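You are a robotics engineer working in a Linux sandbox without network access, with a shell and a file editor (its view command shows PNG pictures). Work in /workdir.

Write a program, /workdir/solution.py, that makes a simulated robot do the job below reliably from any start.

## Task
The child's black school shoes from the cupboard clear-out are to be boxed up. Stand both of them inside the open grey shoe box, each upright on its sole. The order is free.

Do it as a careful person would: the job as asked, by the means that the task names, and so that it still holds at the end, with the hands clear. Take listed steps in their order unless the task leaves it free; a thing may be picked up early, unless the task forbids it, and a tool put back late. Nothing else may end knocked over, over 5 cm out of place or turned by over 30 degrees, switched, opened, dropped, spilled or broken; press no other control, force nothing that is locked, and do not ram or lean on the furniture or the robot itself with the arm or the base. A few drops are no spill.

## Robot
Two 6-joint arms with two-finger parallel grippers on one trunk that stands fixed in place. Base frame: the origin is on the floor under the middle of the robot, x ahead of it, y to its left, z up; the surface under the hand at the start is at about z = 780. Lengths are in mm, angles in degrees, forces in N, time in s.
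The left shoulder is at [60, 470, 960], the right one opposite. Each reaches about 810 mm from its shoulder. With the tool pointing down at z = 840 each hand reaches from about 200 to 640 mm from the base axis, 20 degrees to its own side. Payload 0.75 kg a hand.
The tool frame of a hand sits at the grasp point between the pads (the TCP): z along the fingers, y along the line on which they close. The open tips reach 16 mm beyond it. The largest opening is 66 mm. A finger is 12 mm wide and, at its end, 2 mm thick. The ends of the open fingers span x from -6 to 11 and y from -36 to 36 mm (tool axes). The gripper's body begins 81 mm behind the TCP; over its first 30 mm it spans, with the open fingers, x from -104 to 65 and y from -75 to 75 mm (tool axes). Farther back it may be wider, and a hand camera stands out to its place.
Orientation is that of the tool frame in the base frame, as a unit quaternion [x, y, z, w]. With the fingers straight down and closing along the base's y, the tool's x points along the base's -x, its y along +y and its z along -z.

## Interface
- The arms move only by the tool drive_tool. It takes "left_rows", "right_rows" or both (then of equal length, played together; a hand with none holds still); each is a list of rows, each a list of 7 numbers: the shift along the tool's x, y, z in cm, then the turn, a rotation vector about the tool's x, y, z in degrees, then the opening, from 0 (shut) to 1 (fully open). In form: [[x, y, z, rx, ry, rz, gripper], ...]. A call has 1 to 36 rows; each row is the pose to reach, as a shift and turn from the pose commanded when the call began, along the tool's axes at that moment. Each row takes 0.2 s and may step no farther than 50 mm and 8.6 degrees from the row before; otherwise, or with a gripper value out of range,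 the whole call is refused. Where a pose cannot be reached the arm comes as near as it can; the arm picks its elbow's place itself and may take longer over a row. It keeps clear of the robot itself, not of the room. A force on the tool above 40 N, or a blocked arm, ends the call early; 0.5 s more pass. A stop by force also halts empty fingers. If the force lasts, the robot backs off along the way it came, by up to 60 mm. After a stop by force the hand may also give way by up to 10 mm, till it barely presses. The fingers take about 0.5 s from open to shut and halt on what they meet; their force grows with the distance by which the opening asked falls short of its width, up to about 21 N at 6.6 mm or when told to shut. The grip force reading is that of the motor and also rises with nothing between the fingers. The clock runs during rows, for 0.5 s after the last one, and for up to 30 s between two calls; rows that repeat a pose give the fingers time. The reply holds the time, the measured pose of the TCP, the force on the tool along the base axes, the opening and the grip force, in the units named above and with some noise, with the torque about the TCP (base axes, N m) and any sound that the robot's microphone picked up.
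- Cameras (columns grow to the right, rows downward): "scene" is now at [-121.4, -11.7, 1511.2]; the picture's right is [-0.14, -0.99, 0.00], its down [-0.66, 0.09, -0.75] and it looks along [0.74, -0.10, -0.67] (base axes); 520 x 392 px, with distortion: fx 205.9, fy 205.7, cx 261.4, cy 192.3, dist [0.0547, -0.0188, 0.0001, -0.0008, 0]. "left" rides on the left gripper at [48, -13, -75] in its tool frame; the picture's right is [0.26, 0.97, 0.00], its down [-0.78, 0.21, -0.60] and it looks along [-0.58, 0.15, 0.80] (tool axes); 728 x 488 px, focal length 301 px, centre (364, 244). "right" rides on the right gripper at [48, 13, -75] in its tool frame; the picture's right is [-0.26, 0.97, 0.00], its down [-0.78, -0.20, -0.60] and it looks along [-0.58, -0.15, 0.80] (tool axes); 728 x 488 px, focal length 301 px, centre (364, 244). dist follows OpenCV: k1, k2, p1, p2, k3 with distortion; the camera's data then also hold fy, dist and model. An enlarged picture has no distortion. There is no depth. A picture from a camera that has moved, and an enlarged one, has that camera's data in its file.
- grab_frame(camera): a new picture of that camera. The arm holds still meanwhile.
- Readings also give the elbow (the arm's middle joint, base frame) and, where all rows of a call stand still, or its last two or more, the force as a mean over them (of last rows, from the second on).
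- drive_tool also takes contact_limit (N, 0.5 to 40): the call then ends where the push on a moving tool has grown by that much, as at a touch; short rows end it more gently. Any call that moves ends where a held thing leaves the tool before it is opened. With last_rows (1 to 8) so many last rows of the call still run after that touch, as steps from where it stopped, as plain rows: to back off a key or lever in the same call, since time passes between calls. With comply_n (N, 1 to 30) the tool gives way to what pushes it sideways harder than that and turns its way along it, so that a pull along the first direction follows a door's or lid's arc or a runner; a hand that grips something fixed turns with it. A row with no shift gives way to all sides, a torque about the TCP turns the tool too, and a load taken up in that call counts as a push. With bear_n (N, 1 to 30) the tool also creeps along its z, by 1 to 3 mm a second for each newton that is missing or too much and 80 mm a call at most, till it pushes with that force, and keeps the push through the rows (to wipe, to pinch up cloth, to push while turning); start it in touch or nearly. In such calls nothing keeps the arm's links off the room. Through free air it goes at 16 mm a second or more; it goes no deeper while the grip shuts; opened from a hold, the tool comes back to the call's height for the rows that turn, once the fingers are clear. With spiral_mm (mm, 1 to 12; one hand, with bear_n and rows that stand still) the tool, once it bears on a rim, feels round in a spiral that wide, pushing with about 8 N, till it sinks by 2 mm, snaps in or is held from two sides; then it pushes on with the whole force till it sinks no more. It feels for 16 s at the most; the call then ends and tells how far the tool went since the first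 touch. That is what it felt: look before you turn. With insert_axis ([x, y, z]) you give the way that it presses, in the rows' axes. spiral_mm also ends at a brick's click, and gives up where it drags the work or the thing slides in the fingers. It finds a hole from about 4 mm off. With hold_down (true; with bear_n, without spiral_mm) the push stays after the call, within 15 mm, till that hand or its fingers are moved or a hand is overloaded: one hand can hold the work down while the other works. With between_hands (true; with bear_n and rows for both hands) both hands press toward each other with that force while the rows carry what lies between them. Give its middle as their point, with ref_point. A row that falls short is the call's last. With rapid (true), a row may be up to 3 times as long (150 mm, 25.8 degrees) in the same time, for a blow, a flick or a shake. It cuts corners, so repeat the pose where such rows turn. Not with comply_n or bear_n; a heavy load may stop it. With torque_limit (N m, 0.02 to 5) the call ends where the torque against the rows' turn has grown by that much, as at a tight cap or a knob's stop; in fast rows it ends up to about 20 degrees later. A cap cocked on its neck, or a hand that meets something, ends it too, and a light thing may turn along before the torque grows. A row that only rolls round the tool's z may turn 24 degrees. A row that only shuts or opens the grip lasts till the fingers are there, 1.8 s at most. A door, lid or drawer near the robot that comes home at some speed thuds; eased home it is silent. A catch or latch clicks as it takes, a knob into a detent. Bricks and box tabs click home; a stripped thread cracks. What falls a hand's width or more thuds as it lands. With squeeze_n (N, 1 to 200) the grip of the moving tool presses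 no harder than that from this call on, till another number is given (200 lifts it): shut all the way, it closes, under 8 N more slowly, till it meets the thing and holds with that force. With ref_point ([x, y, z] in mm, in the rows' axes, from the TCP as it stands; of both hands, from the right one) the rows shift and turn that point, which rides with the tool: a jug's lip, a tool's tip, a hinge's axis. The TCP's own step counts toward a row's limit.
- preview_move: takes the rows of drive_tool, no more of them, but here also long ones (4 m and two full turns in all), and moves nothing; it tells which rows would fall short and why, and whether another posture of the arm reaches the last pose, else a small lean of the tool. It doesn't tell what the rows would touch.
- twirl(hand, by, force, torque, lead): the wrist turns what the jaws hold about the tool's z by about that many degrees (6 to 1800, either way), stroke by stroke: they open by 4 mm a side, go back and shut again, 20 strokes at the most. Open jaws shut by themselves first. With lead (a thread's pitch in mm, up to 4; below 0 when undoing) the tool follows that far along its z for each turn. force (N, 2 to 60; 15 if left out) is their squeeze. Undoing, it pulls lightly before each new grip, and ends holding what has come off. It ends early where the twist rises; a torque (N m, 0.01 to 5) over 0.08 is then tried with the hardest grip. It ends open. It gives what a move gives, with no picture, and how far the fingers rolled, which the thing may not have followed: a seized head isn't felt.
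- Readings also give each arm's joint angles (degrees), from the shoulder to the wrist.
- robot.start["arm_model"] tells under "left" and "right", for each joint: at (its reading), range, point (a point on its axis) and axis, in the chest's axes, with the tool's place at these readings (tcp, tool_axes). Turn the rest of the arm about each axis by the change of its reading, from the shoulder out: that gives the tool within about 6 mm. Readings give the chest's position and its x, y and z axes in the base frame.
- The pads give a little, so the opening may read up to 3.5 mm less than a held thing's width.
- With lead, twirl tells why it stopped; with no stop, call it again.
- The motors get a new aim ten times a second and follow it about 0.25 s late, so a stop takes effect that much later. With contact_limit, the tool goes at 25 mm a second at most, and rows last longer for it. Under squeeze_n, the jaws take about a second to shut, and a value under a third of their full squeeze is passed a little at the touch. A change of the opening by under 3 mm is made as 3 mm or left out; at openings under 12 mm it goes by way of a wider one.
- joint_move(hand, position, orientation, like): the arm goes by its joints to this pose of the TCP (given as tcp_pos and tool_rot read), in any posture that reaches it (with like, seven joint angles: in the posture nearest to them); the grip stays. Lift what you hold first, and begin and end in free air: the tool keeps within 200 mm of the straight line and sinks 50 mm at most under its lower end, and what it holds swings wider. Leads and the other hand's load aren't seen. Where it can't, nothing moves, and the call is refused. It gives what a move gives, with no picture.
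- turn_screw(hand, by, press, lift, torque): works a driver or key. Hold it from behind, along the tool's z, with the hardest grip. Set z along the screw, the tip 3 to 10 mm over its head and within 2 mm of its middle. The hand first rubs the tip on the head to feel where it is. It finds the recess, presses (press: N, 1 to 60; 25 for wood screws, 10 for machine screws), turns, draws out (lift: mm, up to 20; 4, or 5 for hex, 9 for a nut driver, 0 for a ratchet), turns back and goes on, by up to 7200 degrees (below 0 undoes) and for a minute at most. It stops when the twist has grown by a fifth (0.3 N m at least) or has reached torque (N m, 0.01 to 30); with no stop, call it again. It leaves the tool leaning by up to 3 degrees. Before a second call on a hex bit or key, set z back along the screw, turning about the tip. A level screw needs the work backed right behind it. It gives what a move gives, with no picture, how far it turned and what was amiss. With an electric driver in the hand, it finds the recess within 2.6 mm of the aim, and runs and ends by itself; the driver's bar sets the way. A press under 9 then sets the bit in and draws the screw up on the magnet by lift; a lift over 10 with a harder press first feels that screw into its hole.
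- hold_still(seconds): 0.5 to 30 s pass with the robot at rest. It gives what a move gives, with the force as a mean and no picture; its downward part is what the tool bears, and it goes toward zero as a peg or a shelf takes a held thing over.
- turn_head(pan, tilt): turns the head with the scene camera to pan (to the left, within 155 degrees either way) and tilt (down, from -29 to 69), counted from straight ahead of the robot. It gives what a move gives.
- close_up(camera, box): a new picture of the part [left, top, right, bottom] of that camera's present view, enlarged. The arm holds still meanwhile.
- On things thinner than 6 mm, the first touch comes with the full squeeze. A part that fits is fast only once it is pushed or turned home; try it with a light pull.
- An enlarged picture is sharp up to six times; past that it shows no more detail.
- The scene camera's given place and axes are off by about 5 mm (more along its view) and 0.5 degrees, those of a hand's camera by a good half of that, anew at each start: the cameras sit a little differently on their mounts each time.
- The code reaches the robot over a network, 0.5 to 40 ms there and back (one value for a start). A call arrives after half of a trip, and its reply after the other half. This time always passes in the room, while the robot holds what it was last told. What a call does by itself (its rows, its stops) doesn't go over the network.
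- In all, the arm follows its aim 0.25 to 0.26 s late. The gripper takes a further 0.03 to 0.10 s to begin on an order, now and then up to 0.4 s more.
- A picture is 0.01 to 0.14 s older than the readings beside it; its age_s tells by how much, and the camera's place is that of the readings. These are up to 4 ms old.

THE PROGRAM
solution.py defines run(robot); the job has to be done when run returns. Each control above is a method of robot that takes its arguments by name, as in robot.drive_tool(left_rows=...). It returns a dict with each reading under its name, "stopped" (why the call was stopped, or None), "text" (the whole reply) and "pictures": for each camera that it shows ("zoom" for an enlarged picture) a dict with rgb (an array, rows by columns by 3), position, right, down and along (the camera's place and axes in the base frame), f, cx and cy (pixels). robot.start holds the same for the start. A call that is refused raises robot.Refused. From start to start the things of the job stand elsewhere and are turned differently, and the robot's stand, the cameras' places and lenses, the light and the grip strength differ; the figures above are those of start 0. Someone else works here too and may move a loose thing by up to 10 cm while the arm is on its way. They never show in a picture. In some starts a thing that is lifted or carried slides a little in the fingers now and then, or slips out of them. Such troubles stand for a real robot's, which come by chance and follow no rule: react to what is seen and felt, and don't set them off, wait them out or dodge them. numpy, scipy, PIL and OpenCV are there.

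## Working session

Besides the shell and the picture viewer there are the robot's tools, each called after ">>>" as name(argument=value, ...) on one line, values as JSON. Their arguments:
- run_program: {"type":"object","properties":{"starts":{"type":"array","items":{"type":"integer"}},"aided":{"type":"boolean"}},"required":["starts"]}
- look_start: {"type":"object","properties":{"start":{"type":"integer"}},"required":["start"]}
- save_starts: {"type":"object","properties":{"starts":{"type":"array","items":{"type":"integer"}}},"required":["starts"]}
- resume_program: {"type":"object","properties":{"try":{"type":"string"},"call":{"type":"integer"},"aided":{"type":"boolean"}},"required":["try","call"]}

Start 0 reads:
t: 0.0
left_tcp_pos: [344.6, 83.1, 1014.7]
left_tool_rot: [0.001, 1.0, 0.005, -0.004]
left_wrist_force: [-0.3, 0.5, 0.7]
left_torque: [0.05, 0.08, -0.03]
left_grip_width: 66.0
left_finger_force: 0.0
left_joint angles: [53.7, 25.5, 0.0, 62.8, 0.0, 92.4, 53.6]
left_elbow: [168.1, 323.0, 1205.1]
right_tcp_pos: [408.1, -269.4, 1032.9]
right_tool_rot: [0.0, 1.0, -0.003, -0.005]
right_wrist_force: [-0.3, 0.2, -1.0]
right_torque: [0.03, -0.04, 0.01]
right_grip_width: 66.0
right_finger_force: 0.0
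right_joint angles: [30.0, 8.8, 0.0, 84.0, -0.1, 87.9, 29.9]
right_elbow: [151.0, -418.0, 1246.7]
chest position: [-0.1, -0.1, 959.9]
chest axes: [[1.0, -0.0002, 0.0], [0.0002, 1.0, 0.0], [0.0, 0.0, 1.0]]
head pan, tilt: [-7.8, 41.8]
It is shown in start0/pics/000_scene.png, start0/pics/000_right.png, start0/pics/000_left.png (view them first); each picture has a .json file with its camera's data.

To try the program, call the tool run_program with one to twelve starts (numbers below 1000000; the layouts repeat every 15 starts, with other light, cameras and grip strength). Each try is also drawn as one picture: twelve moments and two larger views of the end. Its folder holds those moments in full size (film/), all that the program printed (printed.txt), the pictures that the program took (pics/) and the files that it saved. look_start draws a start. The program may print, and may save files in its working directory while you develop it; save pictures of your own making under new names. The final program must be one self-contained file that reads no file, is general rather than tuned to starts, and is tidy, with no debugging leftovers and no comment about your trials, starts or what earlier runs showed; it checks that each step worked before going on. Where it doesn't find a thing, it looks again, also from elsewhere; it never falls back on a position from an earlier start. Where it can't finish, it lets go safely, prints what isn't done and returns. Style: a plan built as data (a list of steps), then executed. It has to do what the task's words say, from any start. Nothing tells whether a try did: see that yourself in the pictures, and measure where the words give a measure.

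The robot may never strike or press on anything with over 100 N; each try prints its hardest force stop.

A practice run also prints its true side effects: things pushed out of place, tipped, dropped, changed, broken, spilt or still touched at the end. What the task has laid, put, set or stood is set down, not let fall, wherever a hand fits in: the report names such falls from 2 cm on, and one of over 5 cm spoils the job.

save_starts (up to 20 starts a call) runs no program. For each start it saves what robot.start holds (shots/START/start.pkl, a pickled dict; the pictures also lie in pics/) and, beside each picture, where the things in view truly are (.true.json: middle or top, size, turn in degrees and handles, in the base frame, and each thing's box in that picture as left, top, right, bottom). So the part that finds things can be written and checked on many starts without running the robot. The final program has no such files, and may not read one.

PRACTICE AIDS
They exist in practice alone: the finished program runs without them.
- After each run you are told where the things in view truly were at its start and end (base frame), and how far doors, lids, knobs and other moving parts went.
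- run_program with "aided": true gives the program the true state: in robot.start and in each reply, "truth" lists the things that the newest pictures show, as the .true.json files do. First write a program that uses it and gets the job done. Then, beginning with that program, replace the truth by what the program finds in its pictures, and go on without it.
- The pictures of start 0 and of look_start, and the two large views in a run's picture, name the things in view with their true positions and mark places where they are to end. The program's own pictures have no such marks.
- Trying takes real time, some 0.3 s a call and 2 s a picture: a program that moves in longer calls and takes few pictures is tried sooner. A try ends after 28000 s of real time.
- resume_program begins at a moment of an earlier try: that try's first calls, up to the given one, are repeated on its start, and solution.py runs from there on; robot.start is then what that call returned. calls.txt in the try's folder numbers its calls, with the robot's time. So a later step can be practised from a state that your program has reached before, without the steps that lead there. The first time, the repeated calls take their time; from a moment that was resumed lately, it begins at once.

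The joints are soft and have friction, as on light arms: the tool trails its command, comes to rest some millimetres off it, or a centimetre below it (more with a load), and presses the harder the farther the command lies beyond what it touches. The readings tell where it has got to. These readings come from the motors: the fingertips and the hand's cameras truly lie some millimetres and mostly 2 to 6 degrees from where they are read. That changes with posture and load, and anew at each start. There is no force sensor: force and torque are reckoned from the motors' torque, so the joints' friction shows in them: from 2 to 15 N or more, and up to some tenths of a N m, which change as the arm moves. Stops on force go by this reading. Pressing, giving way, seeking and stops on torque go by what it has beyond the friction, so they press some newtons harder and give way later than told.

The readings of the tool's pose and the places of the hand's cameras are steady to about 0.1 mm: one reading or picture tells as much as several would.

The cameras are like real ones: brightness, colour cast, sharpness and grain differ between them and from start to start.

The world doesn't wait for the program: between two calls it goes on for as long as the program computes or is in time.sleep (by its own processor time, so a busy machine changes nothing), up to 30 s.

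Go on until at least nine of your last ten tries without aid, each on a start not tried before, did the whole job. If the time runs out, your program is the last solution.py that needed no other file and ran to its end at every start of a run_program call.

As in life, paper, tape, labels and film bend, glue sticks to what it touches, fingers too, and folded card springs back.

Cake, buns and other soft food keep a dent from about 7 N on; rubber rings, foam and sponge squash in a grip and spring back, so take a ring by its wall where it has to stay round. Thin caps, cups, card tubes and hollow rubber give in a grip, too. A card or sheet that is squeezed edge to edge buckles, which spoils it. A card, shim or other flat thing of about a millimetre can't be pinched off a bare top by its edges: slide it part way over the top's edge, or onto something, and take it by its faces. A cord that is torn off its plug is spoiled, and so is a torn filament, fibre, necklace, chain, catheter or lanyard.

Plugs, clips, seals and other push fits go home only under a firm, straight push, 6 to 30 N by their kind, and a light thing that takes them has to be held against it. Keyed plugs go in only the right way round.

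```bash
cd /workdir; ls -laR . | head -50; cat start0/pics/*.json; nproc; free -g; python3 -c "import cv2, scipy, numpy; print(cv2.__version__, scipy.__version__, numpy.__version__)"; pip list 2>/dev/null
```

```text
.:
total 16
drwxr-xr-x  4 agent agent 4096 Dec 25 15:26 .
drwxr-xr-x 22 root  root  4096 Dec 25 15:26 ..
drwxr-xr-x  2 agent agent 4096 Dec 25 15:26 pics
drwxr-xr-x  3 agent agent 4096 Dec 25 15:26 start0

./pics:
total 8
drwxr-xr-x 2 agent agent 4096 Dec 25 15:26 .
drwxr-xr-x 4 agent agent 4096 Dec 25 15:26 ..

./start0:
total 12
drwxr-xr-x 3 agent agent 4096 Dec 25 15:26 .
drwxr-xr-x 4 agent agent 4096 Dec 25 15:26 ..
drwxr-xr-x 2 agent agent 4096 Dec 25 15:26 pics

./start0/pics:
total 1068
drwxr-xr-x 2 agent agent   4096 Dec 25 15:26 .
drwxr-xr-x 3 agent agent   4096 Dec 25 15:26 ..
-rw-r--r-- 1 agent agent    195 Jan  1  1970 000_left.json
-rw-r--r-- 1 agent agent 449722 Jan  1  1970 000_left.png
-rw-r--r-- 1 agent agent    199 Jan  1  1970 000_right.json
-rw-r--r-- 1 agent agent 367095 Jan  1  1970 000_right.png
-rw-r--r-- 1 agent agent    277 Jan  1  1970 000_scene.json
-rw-r--r-- 1 agent agent 250241 Jan  1  1970 000_scene.png
{"position": [295.8, 69.5, 1089.0], "right": [-0.2554, 0.9668, 0.0113], "down": [0.7786, 0.1988, 0.5952], "along": [0.5732, 0.1608, -0.8034], "f": 300.6, "cx": 364.0, "cy": 244.0, "age_s": 0.027}{"position": [361.1, -256.0, 1108.3], "right": [0.2551, 0.9669, -0.0089], "down": [0.7809, -0.2006, 0.5915], "along": [0.5701, -0.1578, -0.8062], "f": 300.6, "cx": 364.0, "cy": 244.0, "age_s": 0.034}{"position": [-121.4, -11.7, 1511.2], "right": [-0.1357, -0.9907, 0.0], "down": [-0.6608, 0.0905, -0.7451], "along": [0.7382, -0.1011, -0.6669], "f": 205.9, "cx": 261.4, "cy": 192.3, "fy": 205.7, "dist": [0.0547, -0.0188, 0.0001, -0.0008, 0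], "model": "radial", "age_s": 0.022}2
               total        used        free      shared  buff/cache   available
Mem:               3           0           3           0           0           3
Swap:              0           0           0
4.12.0 1.16.1 2.3.5
```

View /workdir/start0/pics/000_scene.png

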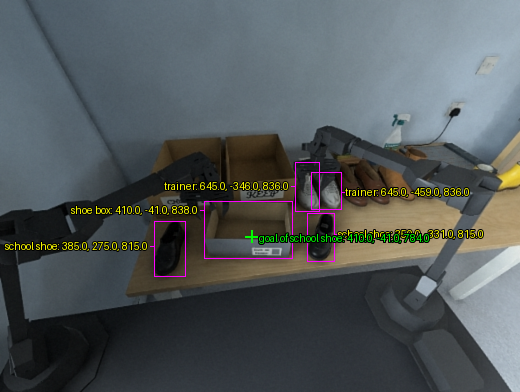

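View /workdir/start0/pics/000_right.png

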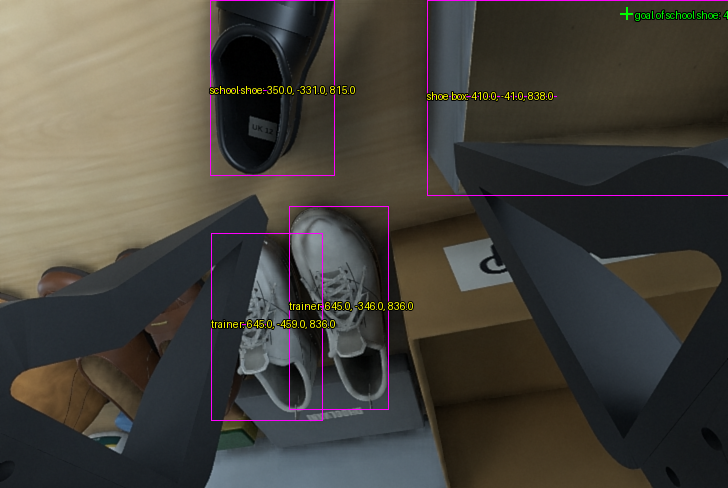

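View /workdir/start0/pics/000_left.png

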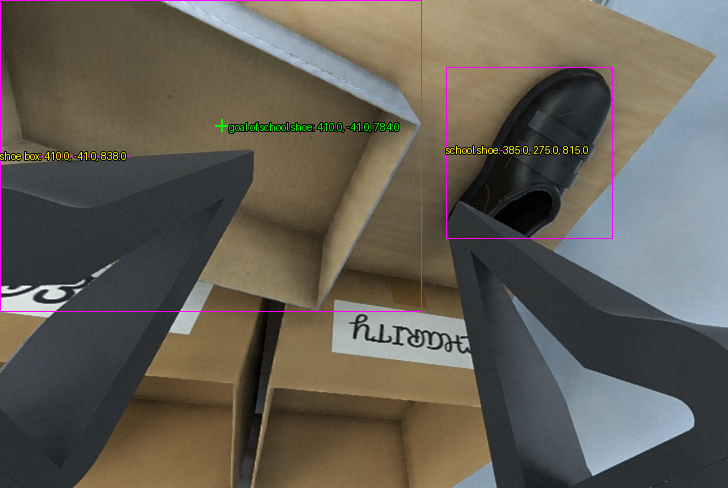

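>>> save_starts(starts=[0,1,2,3,4,5,6,7,8,9,10,11,12,13,14,15,16,17,18,19])

```text
shots/0: start.pkl, pics/000_scene.true.json, pics/000_right.true.json, pics/000_left.true.json
shots/1: start.pkl, pics/000_scene.true.json, pics/000_right.true.json, pics/000_left.true.json
shots/2: start.pkl, pics/000_scene.true.json, pics/000_right.true.json, pics/000_left.true.json
shots/3: start.pkl, pics/000_scene.true.json, pics/000_right.true.json, pics/000_left.true.json
shots/4: start.pkl, pics/000_scene.true.json, pics/000_right.true.json, pics/000_left.true.json
shots/5: start.pkl, pics/000_scene.true.json, pics/000_right.true.json, pics/000_left.true.json
shots/6: start.pkl, pics/000_scene.true.json, pics/000_right.true.json, pics/000_left.true.json
shots/7: start.pkl, pics/000_scene.true.json, pics/000_right.true.json, pics/000_left.true.json
shots/8: start.pkl, pics/000_scene.true.json, pics/000_right.true.json, pics/000_left.true.json
shots/9: start.pkl, pics/000_scene.true.json, pics/000_right.true.json, pics/000_left.true.json
shots/10: start.pkl, pics/000_scene.true.json, pics/000_right.true.json, pics/000_left.true.json
shots/11: start.pkl, pics/000_scene.true.json, pics/000_right.true.json, pics/000_left.true.json
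shots/12: start.pkl, pics/000_scene.true.json, pics/000_right.true.json, pics/000_left.true.json
shots/13: start.pkl, pics/000_scene.true.json, pics/000_right.true.json, pics/000_left.true.json
shots/14: start.pkl, pics/000_scene.true.json, pics/000_right.true.json, pics/000_left.true.json
shots/15: start.pkl, pics/000_scene.true.json, pics/000_right.true.json, pics/000_left.true.json
shots/16: start.pkl, pics/000_scene.true.json, pics/000_right.true.json, pics/000_left.true.json
shots/17: start.pkl, pics/000_scene.true.json, pics/000_right.true.json, pics/000_left.true.json
shots/18: start.pkl, pics/000_scene.true.json, pics/000_right.true.json, pics/000_left.true.json
shots/19: start.pkl, pics/000_scene.true.json, pics/000_right.true.json, pics/000_left.true.json
```

```bash
cd /workdir; ls shots/0 shots/0/pics; cat shots/0/pics/000_scene.true.json; echo; python3 -c "
import pickle,pprint
d=pickle.load(open('shots/0/start.pkl','rb'))
for k,v in d.items():
    if k=='pictures':
        for c,p in v.items(): print(c,{a:(b if a!='rgb' else b.shape) for a,b in p.items()})
    else: print(k); pprint.pprint(v,width=200)
"
```

```text
shots/0:
pics
start.pkl

shots/0/pics:
000_left.json
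000_left.png
000_left.true.json
000_right.json
000_right.png
000_right.true.json
000_scene.json
000_scene.png
000_scene.true.json
{"time_s": 0.0, "things": [{"name": "school shoe", "centre": [385.0, 275.0, 815.0], "size": [206.0, 86.0, 70.0], "yaw": 169.0, "tilt": 0, "foot_top_z": [780.0, 850.0], "box": [154, 221, 185, 276]}, {"name": "shoe box", "top": [410.0, -41.0, 784.0], "size": [304.0, 184.0], "yaw": -99.0}, {"name": "school shoe", "centre": [350.0, -331.0, 815.0], "size": [206.0, 86.0, 70.0], "yaw": 150.0, "tilt": 0, "foot_top_z": [780.0, 850.0], "box": [307, 213, 334, 261]}, {"name": "shoe box", "centre": [410.0, -41.0, 838.0], "size": [311.0, 191.0, 116.0], "yaw": -99.0, "tilt": 0, "foot_top_z": [780.0, 896.0], "box": [204, 201, 292, 258]}, {"name": "trainer", "centre": [645.0, -346.0, 836.0], "size": [274.0, 101.0, 113.0], "yaw": 179.0, "tilt": 0, "foot_top_z": [780.0, 893.0], "box": [295, 162, 319, 211]}, {"name": "trainer", "centre": [645.0, -459.0, 836.0], "size": [274.0, 101.0, 113.0], "yaw": -178.0, "tilt": 0, "foot_top_z": [780.0, 893.0], "box": [311, 172, 341, 209]}]}
stopped
None
text
('t: 0.0\n'
 'left_tcp_pos: [344.6, 83.1, 1014.7]\n'
 'left_tool_rot: [0.001, 1.0, 0.005, -0.004]\n'
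 'left_wrist_force: [-0.3, 0.5, 0.7]\n'
 'left_torque: [0.05, 0.08, -0.03]\n'
 'left_grip_width: 66.0\n'
 'left_finger_force: 0.0\n'
 'left_joint angles: [53.7, 25.5, 0.0, 62.8, 0.0, 92.4, 53.6]\n'
 'left_elbow: [168.1, 323.0, 1205.1]\n'
 'right_tcp_pos: [408.1, -269.4, 1032.9]\n'
 'right_tool_rot: [0.0, 1.0, -0.003, -0.005]\n'
 'right_wrist_force: [-0.3, 0.2, -1.0]\n'
 'right_torque: [0.03, -0.04, 0.01]\n'
 'right_grip_width: 66.0\n'
 'right_finger_force: 0.0\n'
 'right_joint angles: [30.0, 8.8, 0.0, 84.0, -0.1, 87.9, 29.9]\n'
 'right_elbow: [151.0, -418.0, 1246.7]\n'
 'chest position: [-0.1, -0.1, 959.9]\n'
 'chest axes: [[1.0, -0.0002, 0.0], [0.0002, 1.0, 0.0], [0.0, 0.0, 1.0]]\n'
 'head pan, tilt: [-7.8, 41.8]')
t
0.0
left_tcp_pos
[344.6, 83.1, 1014.7]
left_tool_rot
[0.001, 1.0, 0.005, -0.004]
left_wrist_force
[-0.3, 0.5, 0.7]
left_torque
[0.05, 0.08, -0.03]
left_grip_width
66.0
left_finger_force
0.0
left_joint angles
[53.7, 25.5, 0.0, 62.8, 0.0, 92.4, 53.6]
left_elbow
[168.1, 323.0, 1205.1]
right_tcp_pos
[408.1, -269.4, 1032.9]
right_tool_rot
[0.0, 1.0, -0.003, -0.005]
right_wrist_force
[-0.3, 0.2, -1.0]
right_torque
[0.03, -0.04, 0.01]
right_grip_width
66.0
right_finger_force
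0.0
right_joint angles
[30.0, 8.8, 0.0, 84.0, -0.1, 87.9, 29.9]
right_elbow
[151.0, -418.0, 1246.7]
chest position
[-0.1, -0.1, 959.9]
chest axes
[[1.0, -0.0002, 0.0], [0.0002, 1.0, 0.0], [0.0, 0.0, 1.0]]
head pan, tilt
[-7.8, 41.8]
scene {'position': array([-121.4,  -11.7, 1511.2]), 'right': array([-0.1357, -0.9907,  0.    ]), 'down': array([-0.6608,  0.0905, -0.7451]), 'along': array([ 0.7382, -0.1011, -0.6669]), 'f': 205.9, 'cx': 261.4, 'cy': 192.3, 'fy': 205.7, 'dist': array([ 0.0547, -0.0188,  0.0001, -0.0008,  0.    ]), 'model': 'radial', 'age_s': 0.022, 'rgb': (392, 520, 3)}
right {'position': array([ 361.1, -256. , 1108.3]), 'right': array([ 0.2551,  0.9669, -0.0089]), 'down': array([ 0.7809, -0.2006,  0.5915]), 'along': array([ 0.5701, -0.1578, -0.8062]), 'f': 300.6, 'cx': 364.0, 'cy': 244.0, 'age_s': 0.034, 'rgb': (488, 728, 3)}
left {'position': array([ 295.8,   69.5, 1089. ]), 'right': array([-0.2554,  0.9668,  0.0113]), 'down': array([0.7786, 0.1988, 0.5952]), 'along': array([ 0.5732,  0.1608, -0.8034]), 'f': 300.6, 'cx': 364.0, 'cy': 244.0, 'age_s': 0.027, 'rgb': (488, 728, 3)}
arm_model
{'left': {'at': [53.69, 25.47, 0.0, 62.79, -0.01, 92.43, 53.6],
          'axis': [[0.0, 0.0, -1.0], [0.8058, 0.5922, 0.0], [0.0, 0.0, 0.0], [0.8058, 0.5922, 0.0], [-0.5919, 0.8054, -0.0304], [0.8058, 0.5922, 0.0002], [0.0069, -0.0098, 0.9999]],
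          'point': [[60.0, 470.0, -48.0], [60.0, 470.0, 0.0], [60.0, 470.0, 0.0], [168.2, 322.7, 245.2], [286.6, 161.7, 251.3], [345.8, 81.1, 254.4], [345.1, 82.1, 149.6]],
          'range': [[-175.0, 175.0], [-104.0, 70.0], [0.0, 0.0], [2.0, 178.0], [-175.0, 175.0], [-105.0, 126.0], [-175.0, 175.0]],
          'slides': [False, False, False, False, False, False, False],
          'tcp': [344.5, 83.1, 54.6],
          'tool_axes': [[-1.0, 0.0007, 0.0061], [0.0008, 1.0, 0.0098], [-0.0061, 0.0098, -0.9999]]},
 'right': {'at': [30.01, 8.78, 0.0, 84.02, -0.05, 87.93, 29.92],
           'axis': [[0.0, 0.0, 1.0], [-0.5002, 0.8659, 0.0], [0.0, 0.0, 0.0], [-0.5002, 0.8659, 0.0], [0.8649, 0.4996, -0.0488], [-0.5002, 0.8659, -0.0009], [-0.0106, -0.0072, -0.9999]],
           'point': [[60.0, -470.0, -48.0], [60.0, -470.0, 0.0], [60.0, -470.0, 0.0], [150.6, -417.7, 287.4], [323.6, -317.7, 277.6], [410.1, -267.8, 272.7], [409.0, -268.5, 168.0]],
           'range': [[-175.0, 175.0], [-104.0, 70.0], [0.0, 0.0], [2.0, 178.0], [-175.0, 175.0], [-105.0, 126.0], [-175.0, 175.0]],
           'slides': [False, False, False, False, False, False, False],
           'tcp': [408.1, -269.2, 73.0],
           'tool_axes': [[-1.0, -0.0007, 0.0098], [-0.0008, 1.0, -0.0072], [-0.0098, -0.0072, -0.9999]]}}
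```

```bash
cd /workdir; mkdir -p dev; python3 -c "
import pickle,cv2,numpy as np
ims=[]
for s in range(20):
    d=pickle.load(open(f'shots/{s}/start.pkl','rb'))
    im=d['pictures']['scene']['rgb'][:,:,::-1].copy()
    cv2.putText(im,str(s),(5,25),0,0.8,(0,255,255),2)
    ims.append(cv2.resize(im,(520,392)))
for k in range(0,18,9):
    cv2.imwrite(f'dev/m{k}.png',np.vstack([np.hstack(ims[k+i*3:k+i*3+3]) for i in range(3)]))
"
```

```text
(no output)
```

View /workdir/dev/m0.png

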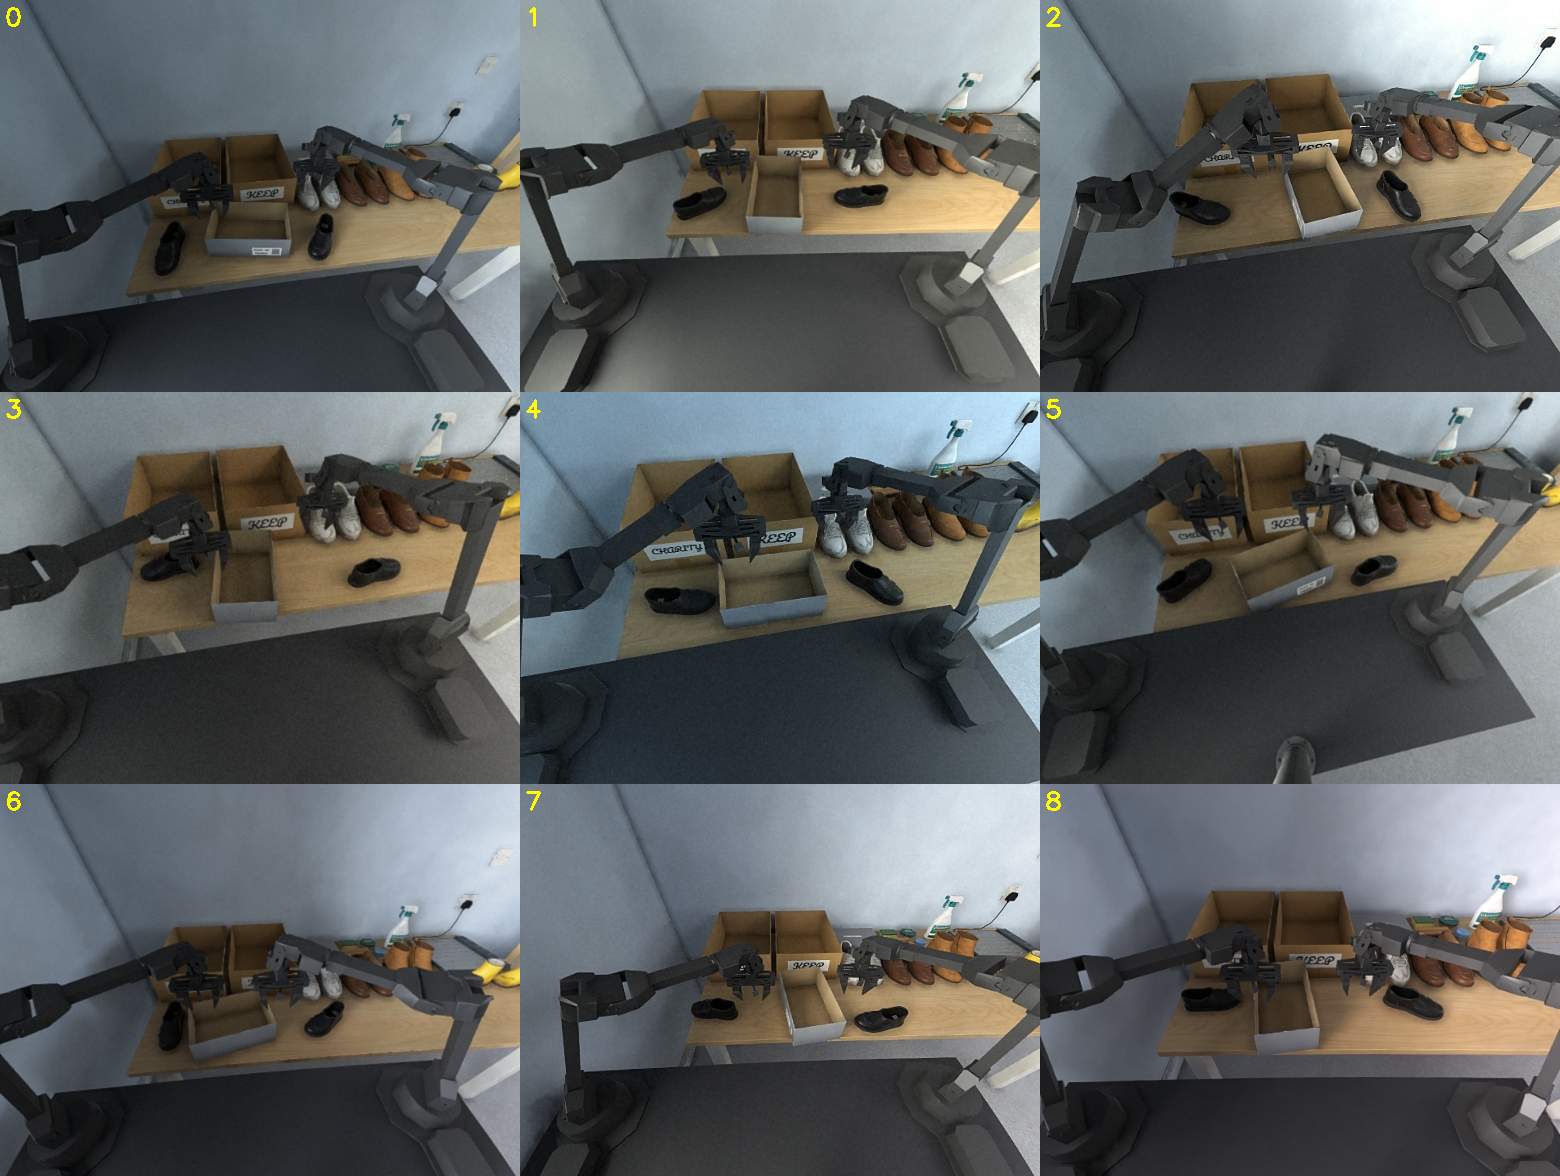

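View /workdir/dev/m9.png

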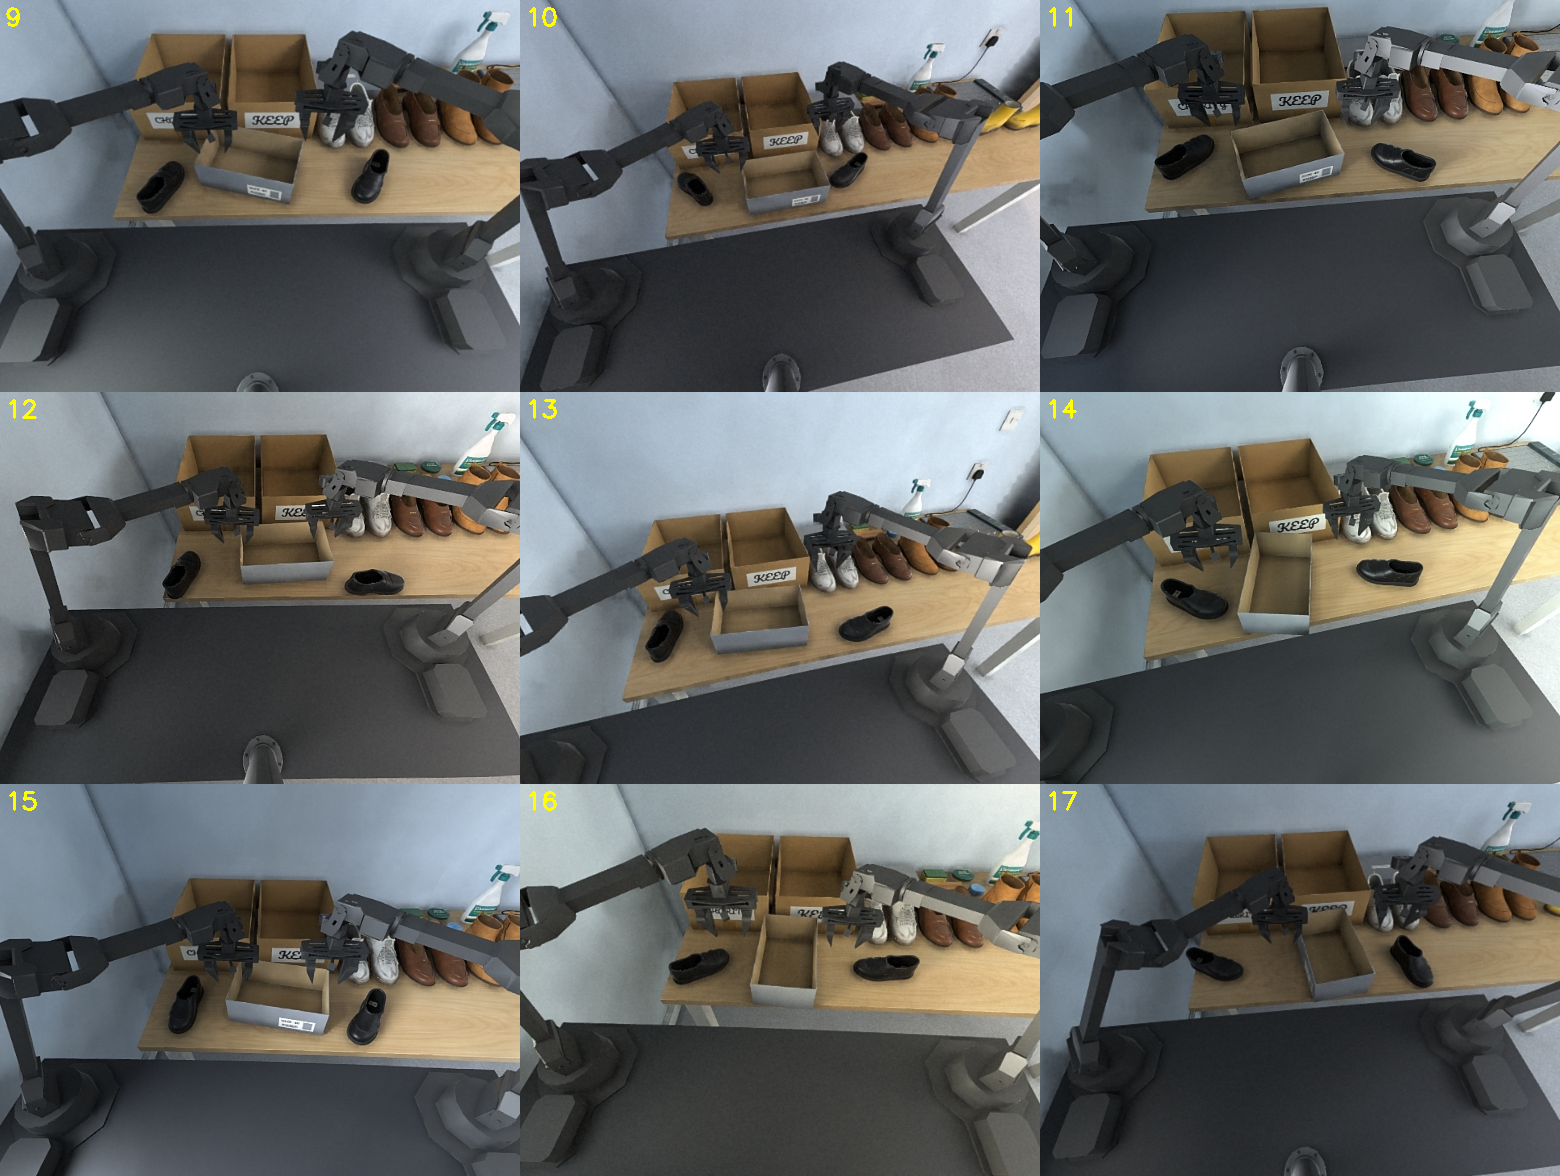

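```bash
cd /workdir; python3 -c "
import pickle,json
for s in range(20):
    d=pickle.load(open(f'shots/{s}/start.pkl','rb'))
    print(s, d['left_tcp_pos'], d['right_tcp_pos'], d['chest position'], d['head pan, tilt'], d['pictures']['scene']['position'],d['pictures']['scene']['f'])
    th={}
    for c in ['scene','left','right']:
        for t in json.load(open(f'shots/{s}/pics/000_{c}.true.json'))['things']:
            th[(t['name'],tuple(t.get('centre',t.get('top'))))]=t
    for t in th.values():
        if 'centre' in t: print('    ',t['name'],t['centre'],t['size'],t['yaw'],t['tilt'],t['foot_top_z'])
"
```

```text
0 [344.6, 83.1, 1014.7] [408.1, -269.4, 1032.9] [-0.1, -0.1, 959.9] [-7.8, 41.8] [-121.4  -11.7 1511.2] 205.9
     school shoe [385.0, 275.0, 815.0] [206.0, 86.0, 70.0] 169.0 0 [780.0, 850.0]
     school shoe [350.0, -331.0, 815.0] [206.0, 86.0, 70.0] 150.0 0 [780.0, 850.0]
     shoe box [410.0, -41.0, 838.0] [311.0, 191.0, 116.0] -99.0 0 [780.0, 896.0]
     trainer [645.0, -346.0, 836.0] [274.0, 101.0, 113.0] 179.0 0 [780.0, 893.0]
     trainer [645.0, -459.0, 836.0] [274.0, 101.0, 113.0] -178.0 0 [780.0, 893.0]
1 [392.0, 145.4, 957.9] [401.3, -224.7, 1012.7] [0.1, -0.1, 960.1] [-1.9, 49.8] [-127.6   -2.7 1499.7] 219.6
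     school shoe [422.0, 288.0, 815.0] [206.0, 86.0, 70.0] -54.0 0 [780.0, 850.0]
     school shoe [435.0, -348.0, 815.0] [206.0, 86.0, 70.0] 90.0 0 [780.0, 850.0]
     shoe box [431.0, -8.0, 838.0] [311.0, 191.0, 116.0] -3.0 0 [780.0, 896.0]
     trainer [695.0, -346.0, 836.0] [274.0, 101.0, 113.0] 179.0 0 [780.0, 893.0]
     trainer [695.0, -459.0, 836.0] [274.0, 101.0, 113.0] -178.0 0 [780.0, 893.0]
2 [290.4, 10.2, 1063.6] [426.3, -336.1, 960.5] [0.0, 0.1, 959.9] [-8.8, 51.9] [-130.6  -11.8 1496.8] 236.2
     school shoe [396.0, 269.0, 815.0] [206.0, 86.0, 70.0] -115.0 0 [780.0, 850.0]
     school shoe [341.0, -446.0, 815.0] [206.0, 86.0, 70.0] -160.0 0 [780.0, 850.0]
     shoe box [388.0, -149.0, 838.0] [311.0, 191.0, 116.0] -173.0 0 [780.0, 896.0]
     trainer [645.0, -396.0, 836.0] [274.0, 101.0, 113.0] 179.0 0 [780.0, 893.0]
     trainer [645.0, -509.0, 836.0] [274.0, 101.0, 113.0] -178.0 0 [780.0, 893.0]
     keep box [790.0, -165.0, 865.0] [310.0, 440.0, 170.0] -90.0 0 [780.0, 950.0]
     smooth leather loafer [650.0, -641.0, 823.0] [291.0, 99.0, 85.0] 179.0 0 [780.0, 865.0]
3 [349.6, 54.4, 966.7] [480.7, -296.5, 957.2] [0.1, -0.0, 960.1] [-10.0, 53.1] [-132.   -13.2 1495.2] 253.7
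     school shoe [534.0, 212.0, 815.0] [206.0, 86.0, 70.0] 95.0 0 [780.0, 850.0]
     school shoe [383.0, -509.0, 815.0] [206.0, 86.0, 70.0] -75.0 0 [780.0, 850.0]
     shoe box [420.0, -52.0, 838.0] [311.0, 191.0, 116.0] -7.0 0 [780.0, 896.0]
     trainer [695.0, -396.0, 836.0] [274.0, 101.0, 113.0] 179.0 0 [780.0, 893.0]
     trainer [695.0, -509.0, 836.0] [274.0, 101.0, 113.0] -178.0 0 [780.0, 893.0]
     keep box [840.0, -165.0, 865.0] [310.0, 440.0, 170.0] -90.0 0 [780.0, 950.0]
     smooth leather loafer [700.0, -641.0, 823.0] [291.0, 99.0, 85.0] 179.0 0 [780.0, 865.0]
4 [289.7, 17.0, 1046.9] [438.1, -289.4, 959.1] [-0.1, 0.1, 960.0] [-10.5, 53.6] [-132.7  -13.8 1494.5] 250.4
     school shoe [360.0, 220.0, 815.0] [206.0, 86.0, 70.0] -98.0 0 [780.0, 850.0]
     school shoe [314.0, -428.0, 815.0] [206.0, 86.0, 70.0] -137.0 0 [780.0, 850.0]
     trainer [595.0, -346.0, 836.0] [274.0, 101.0, 113.0] 179.0 0 [780.0, 893.0]
     shoe box [335.0, -68.0, 838.0] [311.0, 191.0, 116.0] 89.0 0 [780.0, 896.0]
     trainer [595.0, -459.0, 836.0] [274.0, 101.0, 113.0] -178.0 0 [780.0, 893.0]
     keep box [740.0, -115.0, 865.0] [310.0, 440.0, 170.0] -90.0 0 [780.0, 950.0]
     smooth leather loafer [600.0, -591.0, 823.0] [291.0, 99.0, 85.0] 179.0 0 [780.0, 865.0]
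5 [340.4, 97.5, 1032.4] [312.5, -166.9, 1045.4] [-0.1, 0.0, 960.1] [-12.0, 58.8] [-138.7  -14.5 1487.9] 218.2
     school shoe [381.0, 292.0, 815.0] [206.0, 86.0, 70.0] -46.0 0 [780.0, 850.0]
     school shoe [288.0, -400.0, 815.0] [206.0, 86.0, 70.0] -70.0 0 [780.0, 850.0]
     shoe box [325.0, -51.0, 838.0] [311.0, 191.0, 116.0] -75.0 0 [780.0, 896.0]
     trainer [595.0, -346.0, 836.0] [274.0, 101.0, 113.0] 179.0 0 [780.0, 893.0]
6 [320.0, 151.4, 1024.8] [276.7, -87.5, 1060.1] [0.1, -0.1, 960.0] [-5.4, 41.1] [-120.4   -8.1 1512.3] 201.5
     school shoe [413.0, 329.0, 815.0] [206.0, 86.0, 70.0] 178.0 0 [780.0, 850.0]
     school shoe [387.0, -311.0, 815.0] [206.0, 86.0, 70.0] 122.0 0 [780.0, 850.0]
     shoe box [382.0, 80.0, 838.0] [311.0, 191.0, 116.0] 102.0 0 [780.0, 896.0]
7 [344.5, 82.2, 977.4] [378.5, -290.4, 958.3] [0.0, -0.1, 960.1] [-2.3, 43.6] [-122.1   -3.5 1508.6] 200.8
     school shoe [431.0, 262.0, 815.0] [206.0, 86.0, 70.0] 76.0 0 [780.0, 850.0]
     school shoe [353.0, -431.0, 815.0] [206.0, 86.0, 70.0] 97.0 0 [780.0, 850.0]
     shoe box [426.0, -139.0, 838.0] [311.0, 191.0, 116.0] -172.0 0 [780.0, 896.0]
     trainer [695.0, -396.0, 836.0] [274.0, 101.0, 113.0] 179.0 0 [780.0, 893.0]
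     trainer [695.0, -509.0, 836.0] [274.0, 101.0, 113.0] -178.0 0 [780.0, 893.0]
8 [333.2, 119.9, 989.5] [377.7, -178.5, 962.9] [0.0, -0.1, 959.8] [-0.7, 43.7] [-1.2220e+02 -9.0000e-01  1.5085e+03] 251.6
     school shoe [488.0, 313.0, 815.0] [206.0, 86.0, 70.0] -81.0 0 [780.0, 850.0]
     school shoe [464.0, -417.0, 815.0] [206.0, 86.0, 70.0] -111.0 0 [780.0, 850.0]
     shoe box [436.0, 52.0, 838.0] [311.0, 191.0, 116.0] -172.0 0 [780.0, 896.0]
     trainer [695.0, -296.0, 836.0] [274.0, 101.0, 113.0] 179.0 0 [780.0, 893.0]
     trainer [695.0, -409.0, 836.0] [274.0, 101.0, 113.0] -178.0 0 [780.0, 893.0]
9 [335.2, 114.5, 991.7] [315.2, -162.2, 1055.0] [0.2, 0.1, 960.2] [-1.4, 56.9] [-135.    -1.7 1490.3] 250.2
     school shoe [345.0, 307.0, 815.0] [206.0, 86.0, 70.0] -21.0 0 [780.0, 850.0]
     school shoe [360.0, -391.0, 815.0] [206.0, 86.0, 70.0] 151.0 0 [780.0, 850.0]
     shoe box [407.0, 14.0, 838.0] [311.0, 191.0, 116.0] -105.0 0 [780.0, 896.0]
     trainer [645.0, -296.0, 836.0] [274.0, 101.0, 113.0] 179.0 0 [780.0, 893.0]
10 [346.7, 70.6, 989.2] [446.7, -289.5, 1010.1] [-0.0, -0.2, 959.8] [-10.7, 54.9] [-131.   -14.3 1488.3] 207.2
     school shoe [438.0, 248.0, 815.0] [206.0, 86.0, 70.0] 34.0 0 [780.0, 850.0]
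     school shoe [401.0, -415.0, 815.0] [206.0, 86.0, 70.0] 122.0 0 [780.0, 850.0]
     shoe box [371.0, -117.0, 838.0] [311.0, 191.0, 116.0] -89.0 0 [780.0, 896.0]
     trainer [645.0, -396.0, 836.0] [274.0, 101.0, 113.0] 179.0 0 [780.0, 893.0]
     trainer [645.0, -509.0, 836.0] [274.0, 101.0, 113.0] -178.0 0 [780.0, 893.0]
     keep box [790.0, -165.0, 865.0] [310.0, 440.0, 170.0] -90.0 0 [780.0, 950.0]
11 [382.4, 169.2, 985.6] [360.5, -211.0, 984.7] [-0.1, 0.0, 960.0] [-5.4, 60.8] [-139.9   -6.3 1485.4] 247.2
     school shoe [422.0, 330.0, 815.0] [206.0, 86.0, 70.0] -44.0 0 [780.0, 850.0]
     school shoe [333.0, -382.0, 815.0] [206.0, 86.0, 70.0] 51.0 0 [780.0, 850.0]
     shoe box [371.0, -4.0, 838.0] [311.0, 191.0, 116.0] -77.0 0 [780.0, 896.0]
     trainer [645.0, -296.0, 836.0] [274.0, 101.0, 113.0] 179.0 0 [780.0, 893.0]
     trainer [645.0, -409.0, 836.0] [274.0, 101.0, 113.0] -178.0 0 [780.0, 893.0]
     charity box [790.0, 270.0, 865.0] [310.0, 440.0, 170.0] -90.0 0 [780.0, 950.0]
12 [344.9, 79.9, 971.0] [361.8, -209.2, 974.6] [0.1, 0.0, 960.0] [-1.5, 58.3] [-136.6   -1.8 1488.5] 220.5
     school shoe [336.0, 286.0, 815.0] [206.0, 86.0, 70.0] -15.0 0 [780.0, 850.0]
     school shoe [280.0, -410.0, 815.0] [206.0, 86.0, 70.0] -84.0 0 [780.0, 850.0]
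     shoe box [396.0, -86.0, 838.0] [311.0, 191.0, 116.0] 93.0 0 [780.0, 896.0]
     trainer [645.0, -396.0, 836.0] [274.0, 101.0, 113.0] 179.0 0 [780.0, 893.0]
     trainer [645.0, -509.0, 836.0] [274.0, 101.0, 113.0] -178.0 0 [780.0, 893.0]
13 [339.6, 101.3, 998.5] [400.1, -262.7, 1046.0] [-0.0, -0.1, 960.2] [-11.5, 43.9] [-124.   -16.8 1508.1] 231.6
     school shoe [438.0, 297.0, 815.0] [206.0, 86.0, 70.0] -10.0 0 [780.0, 850.0]
     school shoe [314.0, -415.0, 815.0] [206.0, 86.0, 70.0] 100.0 0 [780.0, 850.0]
     shoe box [401.0, -41.0, 838.0] [311.0, 191.0, 116.0] 84.0 0 [780.0, 896.0]
     trainer [645.0, -346.0, 836.0] [274.0, 101.0, 113.0] 179.0 0 [780.0, 893.0]
     trainer [645.0, -459.0, 836.0] [274.0, 101.0, 113.0] -178.0 0 [780.0, 893.0]
14 [341.0, 97.1, 995.6] [412.2, -278.8, 960.3] [-0.0, -0.0, 960.0] [-12.7, 52.9] [-132.4  -16.8 1495.2] 267.5
     school shoe [386.0, 205.0, 815.0] [206.0, 86.0, 70.0] -124.0 0 [780.0, 850.0]
     school shoe [355.0, -424.0, 815.0] [206.0, 86.0, 70.0] 64.0 0 [780.0, 850.0]
     shoe box [374.0, -62.0, 838.0] [311.0, 191.0, 116.0] -16.0 0 [780.0, 896.0]
     trainer [645.0, -396.0, 836.0] [274.0, 101.0, 113.0] 179.0 0 [780.0, 893.0]
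     trainer [645.0, -509.0, 836.0] [274.0, 101.0, 113.0] -178.0 0 [780.0, 893.0]
     keep box [790.0, -165.0, 865.0] [310.0, 440.0, 170.0] -90.0 0 [780.0, 950.0]
15 [340.0, 100.3, 999.2] [322.0, -147.9, 1024.7] [-0.1, 0.1, 959.9] [1.7, 46.6] [-124.6    2.5 1504.1] 247.1
     school shoe [385.0, 275.0, 815.0] [206.0, 86.0, 70.0] 169.0 0 [780.0, 850.0]
     school shoe [350.0, -331.0, 815.0] [206.0, 86.0, 70.0] 150.0 0 [780.0, 850.0]
     shoe box [410.0, -41.0, 838.0] [311.0, 191.0, 116.0] -99.0 0 [780.0, 896.0]
     trainer [645.0, -346.0, 836.0] [274.0, 101.0, 113.0] 179.0 0 [780.0, 893.0]
16 [327.3, 136.1, 1061.5] [382.9, -168.4, 977.1] [0.0, -0.2, 960.0] [1.6, 53.0] [-130.8    2.1 1495.2] 251.2
     school shoe [422.0, 288.0, 815.0] [206.0, 86.0, 70.0] -54.0 0 [780.0, 850.0]
     school shoe [435.0, -348.0, 815.0] [206.0, 86.0, 70.0] 90.0 0 [780.0, 850.0]
     shoe box [431.0, -8.0, 838.0] [311.0, 191.0, 116.0] -3.0 0 [780.0, 896.0]
     trainer [695.0, -346.0, 836.0] [274.0, 101.0, 113.0] 179.0 0 [780.0, 893.0]
17 [353.7, 18.8, 970.4] [325.6, -304.7, 1032.9] [0.1, 0.1, 960.1] [-5.1, 56.0] [-134.2   -6.5 1491.4] 233.7
     school shoe [396.0, 269.0, 815.0] [206.0, 86.0, 70.0] -115.0 0 [780.0, 850.0]
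     school shoe [341.0, -446.0, 815.0] [206.0, 86.0, 70.0] -160.0 0 [780.0, 850.0]
     shoe box [388.0, -149.0, 838.0] [311.0, 191.0, 116.0] -173.0 0 [780.0, 896.0]
     trainer [645.0, -396.0, 836.0] [274.0, 101.0, 113.0] 179.0 0 [780.0, 893.0]
     trainer [645.0, -509.0, 836.0] [274.0, 101.0, 113.0] -178.0 0 [780.0, 893.0]
18 [352.4, 37.0, 1018.4] [355.6, -316.8, 1033.3] [0.0, -0.0, 959.9] [-17.8, 54.3] [-135.7  -22.8 1493.6] 218.5
     school shoe [534.0, 212.0, 815.0] [206.0, 86.0, 70.0] 95.0 0 [780.0, 850.0]
     school shoe [383.0, -509.0, 815.0] [206.0, 86.0, 70.0] -75.0 0 [780.0, 850.0]
     shoe box [420.0, -52.0, 838.0] [311.0, 191.0, 116.0] -7.0 0 [780.0, 896.0]
     trainer [695.0, -396.0, 836.0] [274.0, 101.0, 113.0] 179.0 0 [780.0, 893.0]
19 [350.5, 48.9, 981.2] [423.1, -327.3, 967.9] [0.1, 0.1, 959.9] [-11.8, 65.4] [-146.7  -12.6 1480.4] 208.1
     school shoe [360.0, 220.0, 815.0] [206.0, 86.0, 70.0] -98.0 0 [780.0, 850.0]
     school shoe [314.0, -428.0, 815.0] [206.0, 86.0, 70.0] -137.0 0 [780.0, 850.0]
     shoe box [335.0, -68.0, 838.0] [311.0, 191.0, 116.0] 89.0 0 [780.0, 896.0]
     trainer [595.0, -346.0, 836.0] [274.0, 101.0, 113.0] 179.0 0 [780.0, 893.0]
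     trainer [595.0, -459.0, 836.0] [274.0, 101.0, 113.0] -178.0 0 [780.0, 893.0]
     smooth leather loafer [600.0, -591.0, 823.0] [291.0, 99.0, 85.0] 179.0 0 [780.0, 865.0]
     keep box [740.0, -115.0, 865.0] [310.0, 440.0, 170.0] -90.0 0 [780.0, 950.0]
     charity box [740.0, 220.0, 865.0] [310.0, 440.0, 170.0] -90.0 0 [780.0, 950.0]
```

```bash
cd /workdir; cat > dev/base.py <<'EOF'
import numpy as np, cv2, pickle, time
from scipy.spatial.transform import Rotation as Rot

def tool_R(yaw, lean=(0,0)):
    R0 = np.diag([-1.,1,-1])
    return Rot.from_rotvec(np.radians([lean[0],lean[1],0])).as_matrix() @ Rot.from_euler('z',yaw,degrees=True).as_matrix() @ R0

class Rig:
    def __init__(s, robot):
        s.r=robot; s.last=robot.start; s.grip={'left':1.0,'right':1.0}; s.log=[]
    def pose(s,h):
        return np.array(s.last[h+'_tcp_pos'],float), Rot.from_quat(s.last[h+'_tool_rot']).as_matrix()
    def call(s,name,tag='',**kw):
        r=getattr(s.r,name)(**kw)
        if 'left_tcp_pos' in r: s.last=r
        s.log.append((name,tag,kw,r))
        return r
    def rows(s,h,p,R,step=40,turn=7.5,n=None):
        p0,R0=s.pose(h)
        d=R0.T@(np.array(p,float)-p0); w=Rot.from_matrix(R0.T@R).as_rotvec(degrees=True)
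        k=max(1,int(np.ceil(max(np.linalg.norm(d)/step,np.linalg.norm(w)/turn))))
        k=max(k,n or 0)
        return [list(d*(i+1)/k/10)+list(w*(i+1)/k)+[s.grip[h]] for i in range(k)]
    def move(s,h,p,R,tag='',step=40,**kw):
        r=s.call('drive_tool',tag=tag,**{h+'_rows':s.rows(h,p,R,step=step)},**kw)
        q,Q=s.pose(h)
        print(tag,h,'err',np.round(q-p,1),np.round(Rot.from_matrix(Q@R.T).as_rotvec(degrees=True),1),'F',r[h+'_wrist_force'],'w',r[h+'_grip_width'],r['stopped'],list(r.get('pictures',{})))
        return r
    def save(s):
        pickle.dump(s.log,open('log.pkl','wb'))

def project(cam,P):
    d=np.atleast_2d(P)-cam['position']
    z=d@cam['along']; x=d@cam['right']/z; y=d@cam['down']/z
    if 'dist' in cam:
        k1,k2,p1,p2,k3=cam['dist']; r2=x*x+y*y; g=1+k1*r2+k2*r2**2+k3*r2**3
        x,y=x*g+2*p1*x*y+p2*(r2+2*x*x), y*g+p1*(r2+2*y*y)+2*p2*x*y
    return np.stack([cam['cx']+cam['f']*x,cam['cy']+cam.get('fy',cam['f'])*y],-1)
EOF
cat dev/base.py > solution.py; cat >> solution.py <<'EOF'

def run(robot):
    g=Rig(robot)
    truth=robot.start['truth']
    print(truth)
    things=truth['things'] if isinstance(truth,dict) else truth
    shoes=[t for t in things if t['name']=='school shoe']
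    box=[t for t in things if t['name']=='shoe box' and 'centre' in t][0]
    r=g.move('left',[230,480,1080],tool_R(0),'park')
    print(r['text'])
    g.move('right',[230,-560,1080],tool_R(0),'park')
    r=g.call('grab_frame',camera='scene'); print(r['text']); print(r.keys())
    cam=r['pictures']['scene']
    for t in shoes+[box]:
        u=project(cam,np.array(t['centre']))[0]; w=45 if t is not box else 70
        r=g.call('close_up',tag=t['name'],camera='scene',box=[int(u[0]-w),int(u[1]-w*.75),int(u[0]+w),int(u[1]+w*.75)])
        print(r['text'], {k:(v if k!='rgb' else v.shape) for k,v in r['pictures']['zoom'].items()})
    for h,t in zip(['left','right'],sorted(shoes,key=lambda t:-t['centre'][1])):
        c=np.array(t['centre'])
        for yaw in (0,60,120,-60,-120):
            R=tool_R(yaw)
            p=c+R@np.array([0,0,-110.])
            g.move(h,p+[0,0,0],R,'view')
            g.call('grab_frame',tag='view',camera=h)
            if yaw==120: g.move(h,p,tool_R(0),'back')
    g.save()
EOF
```

```text
(no output)
```

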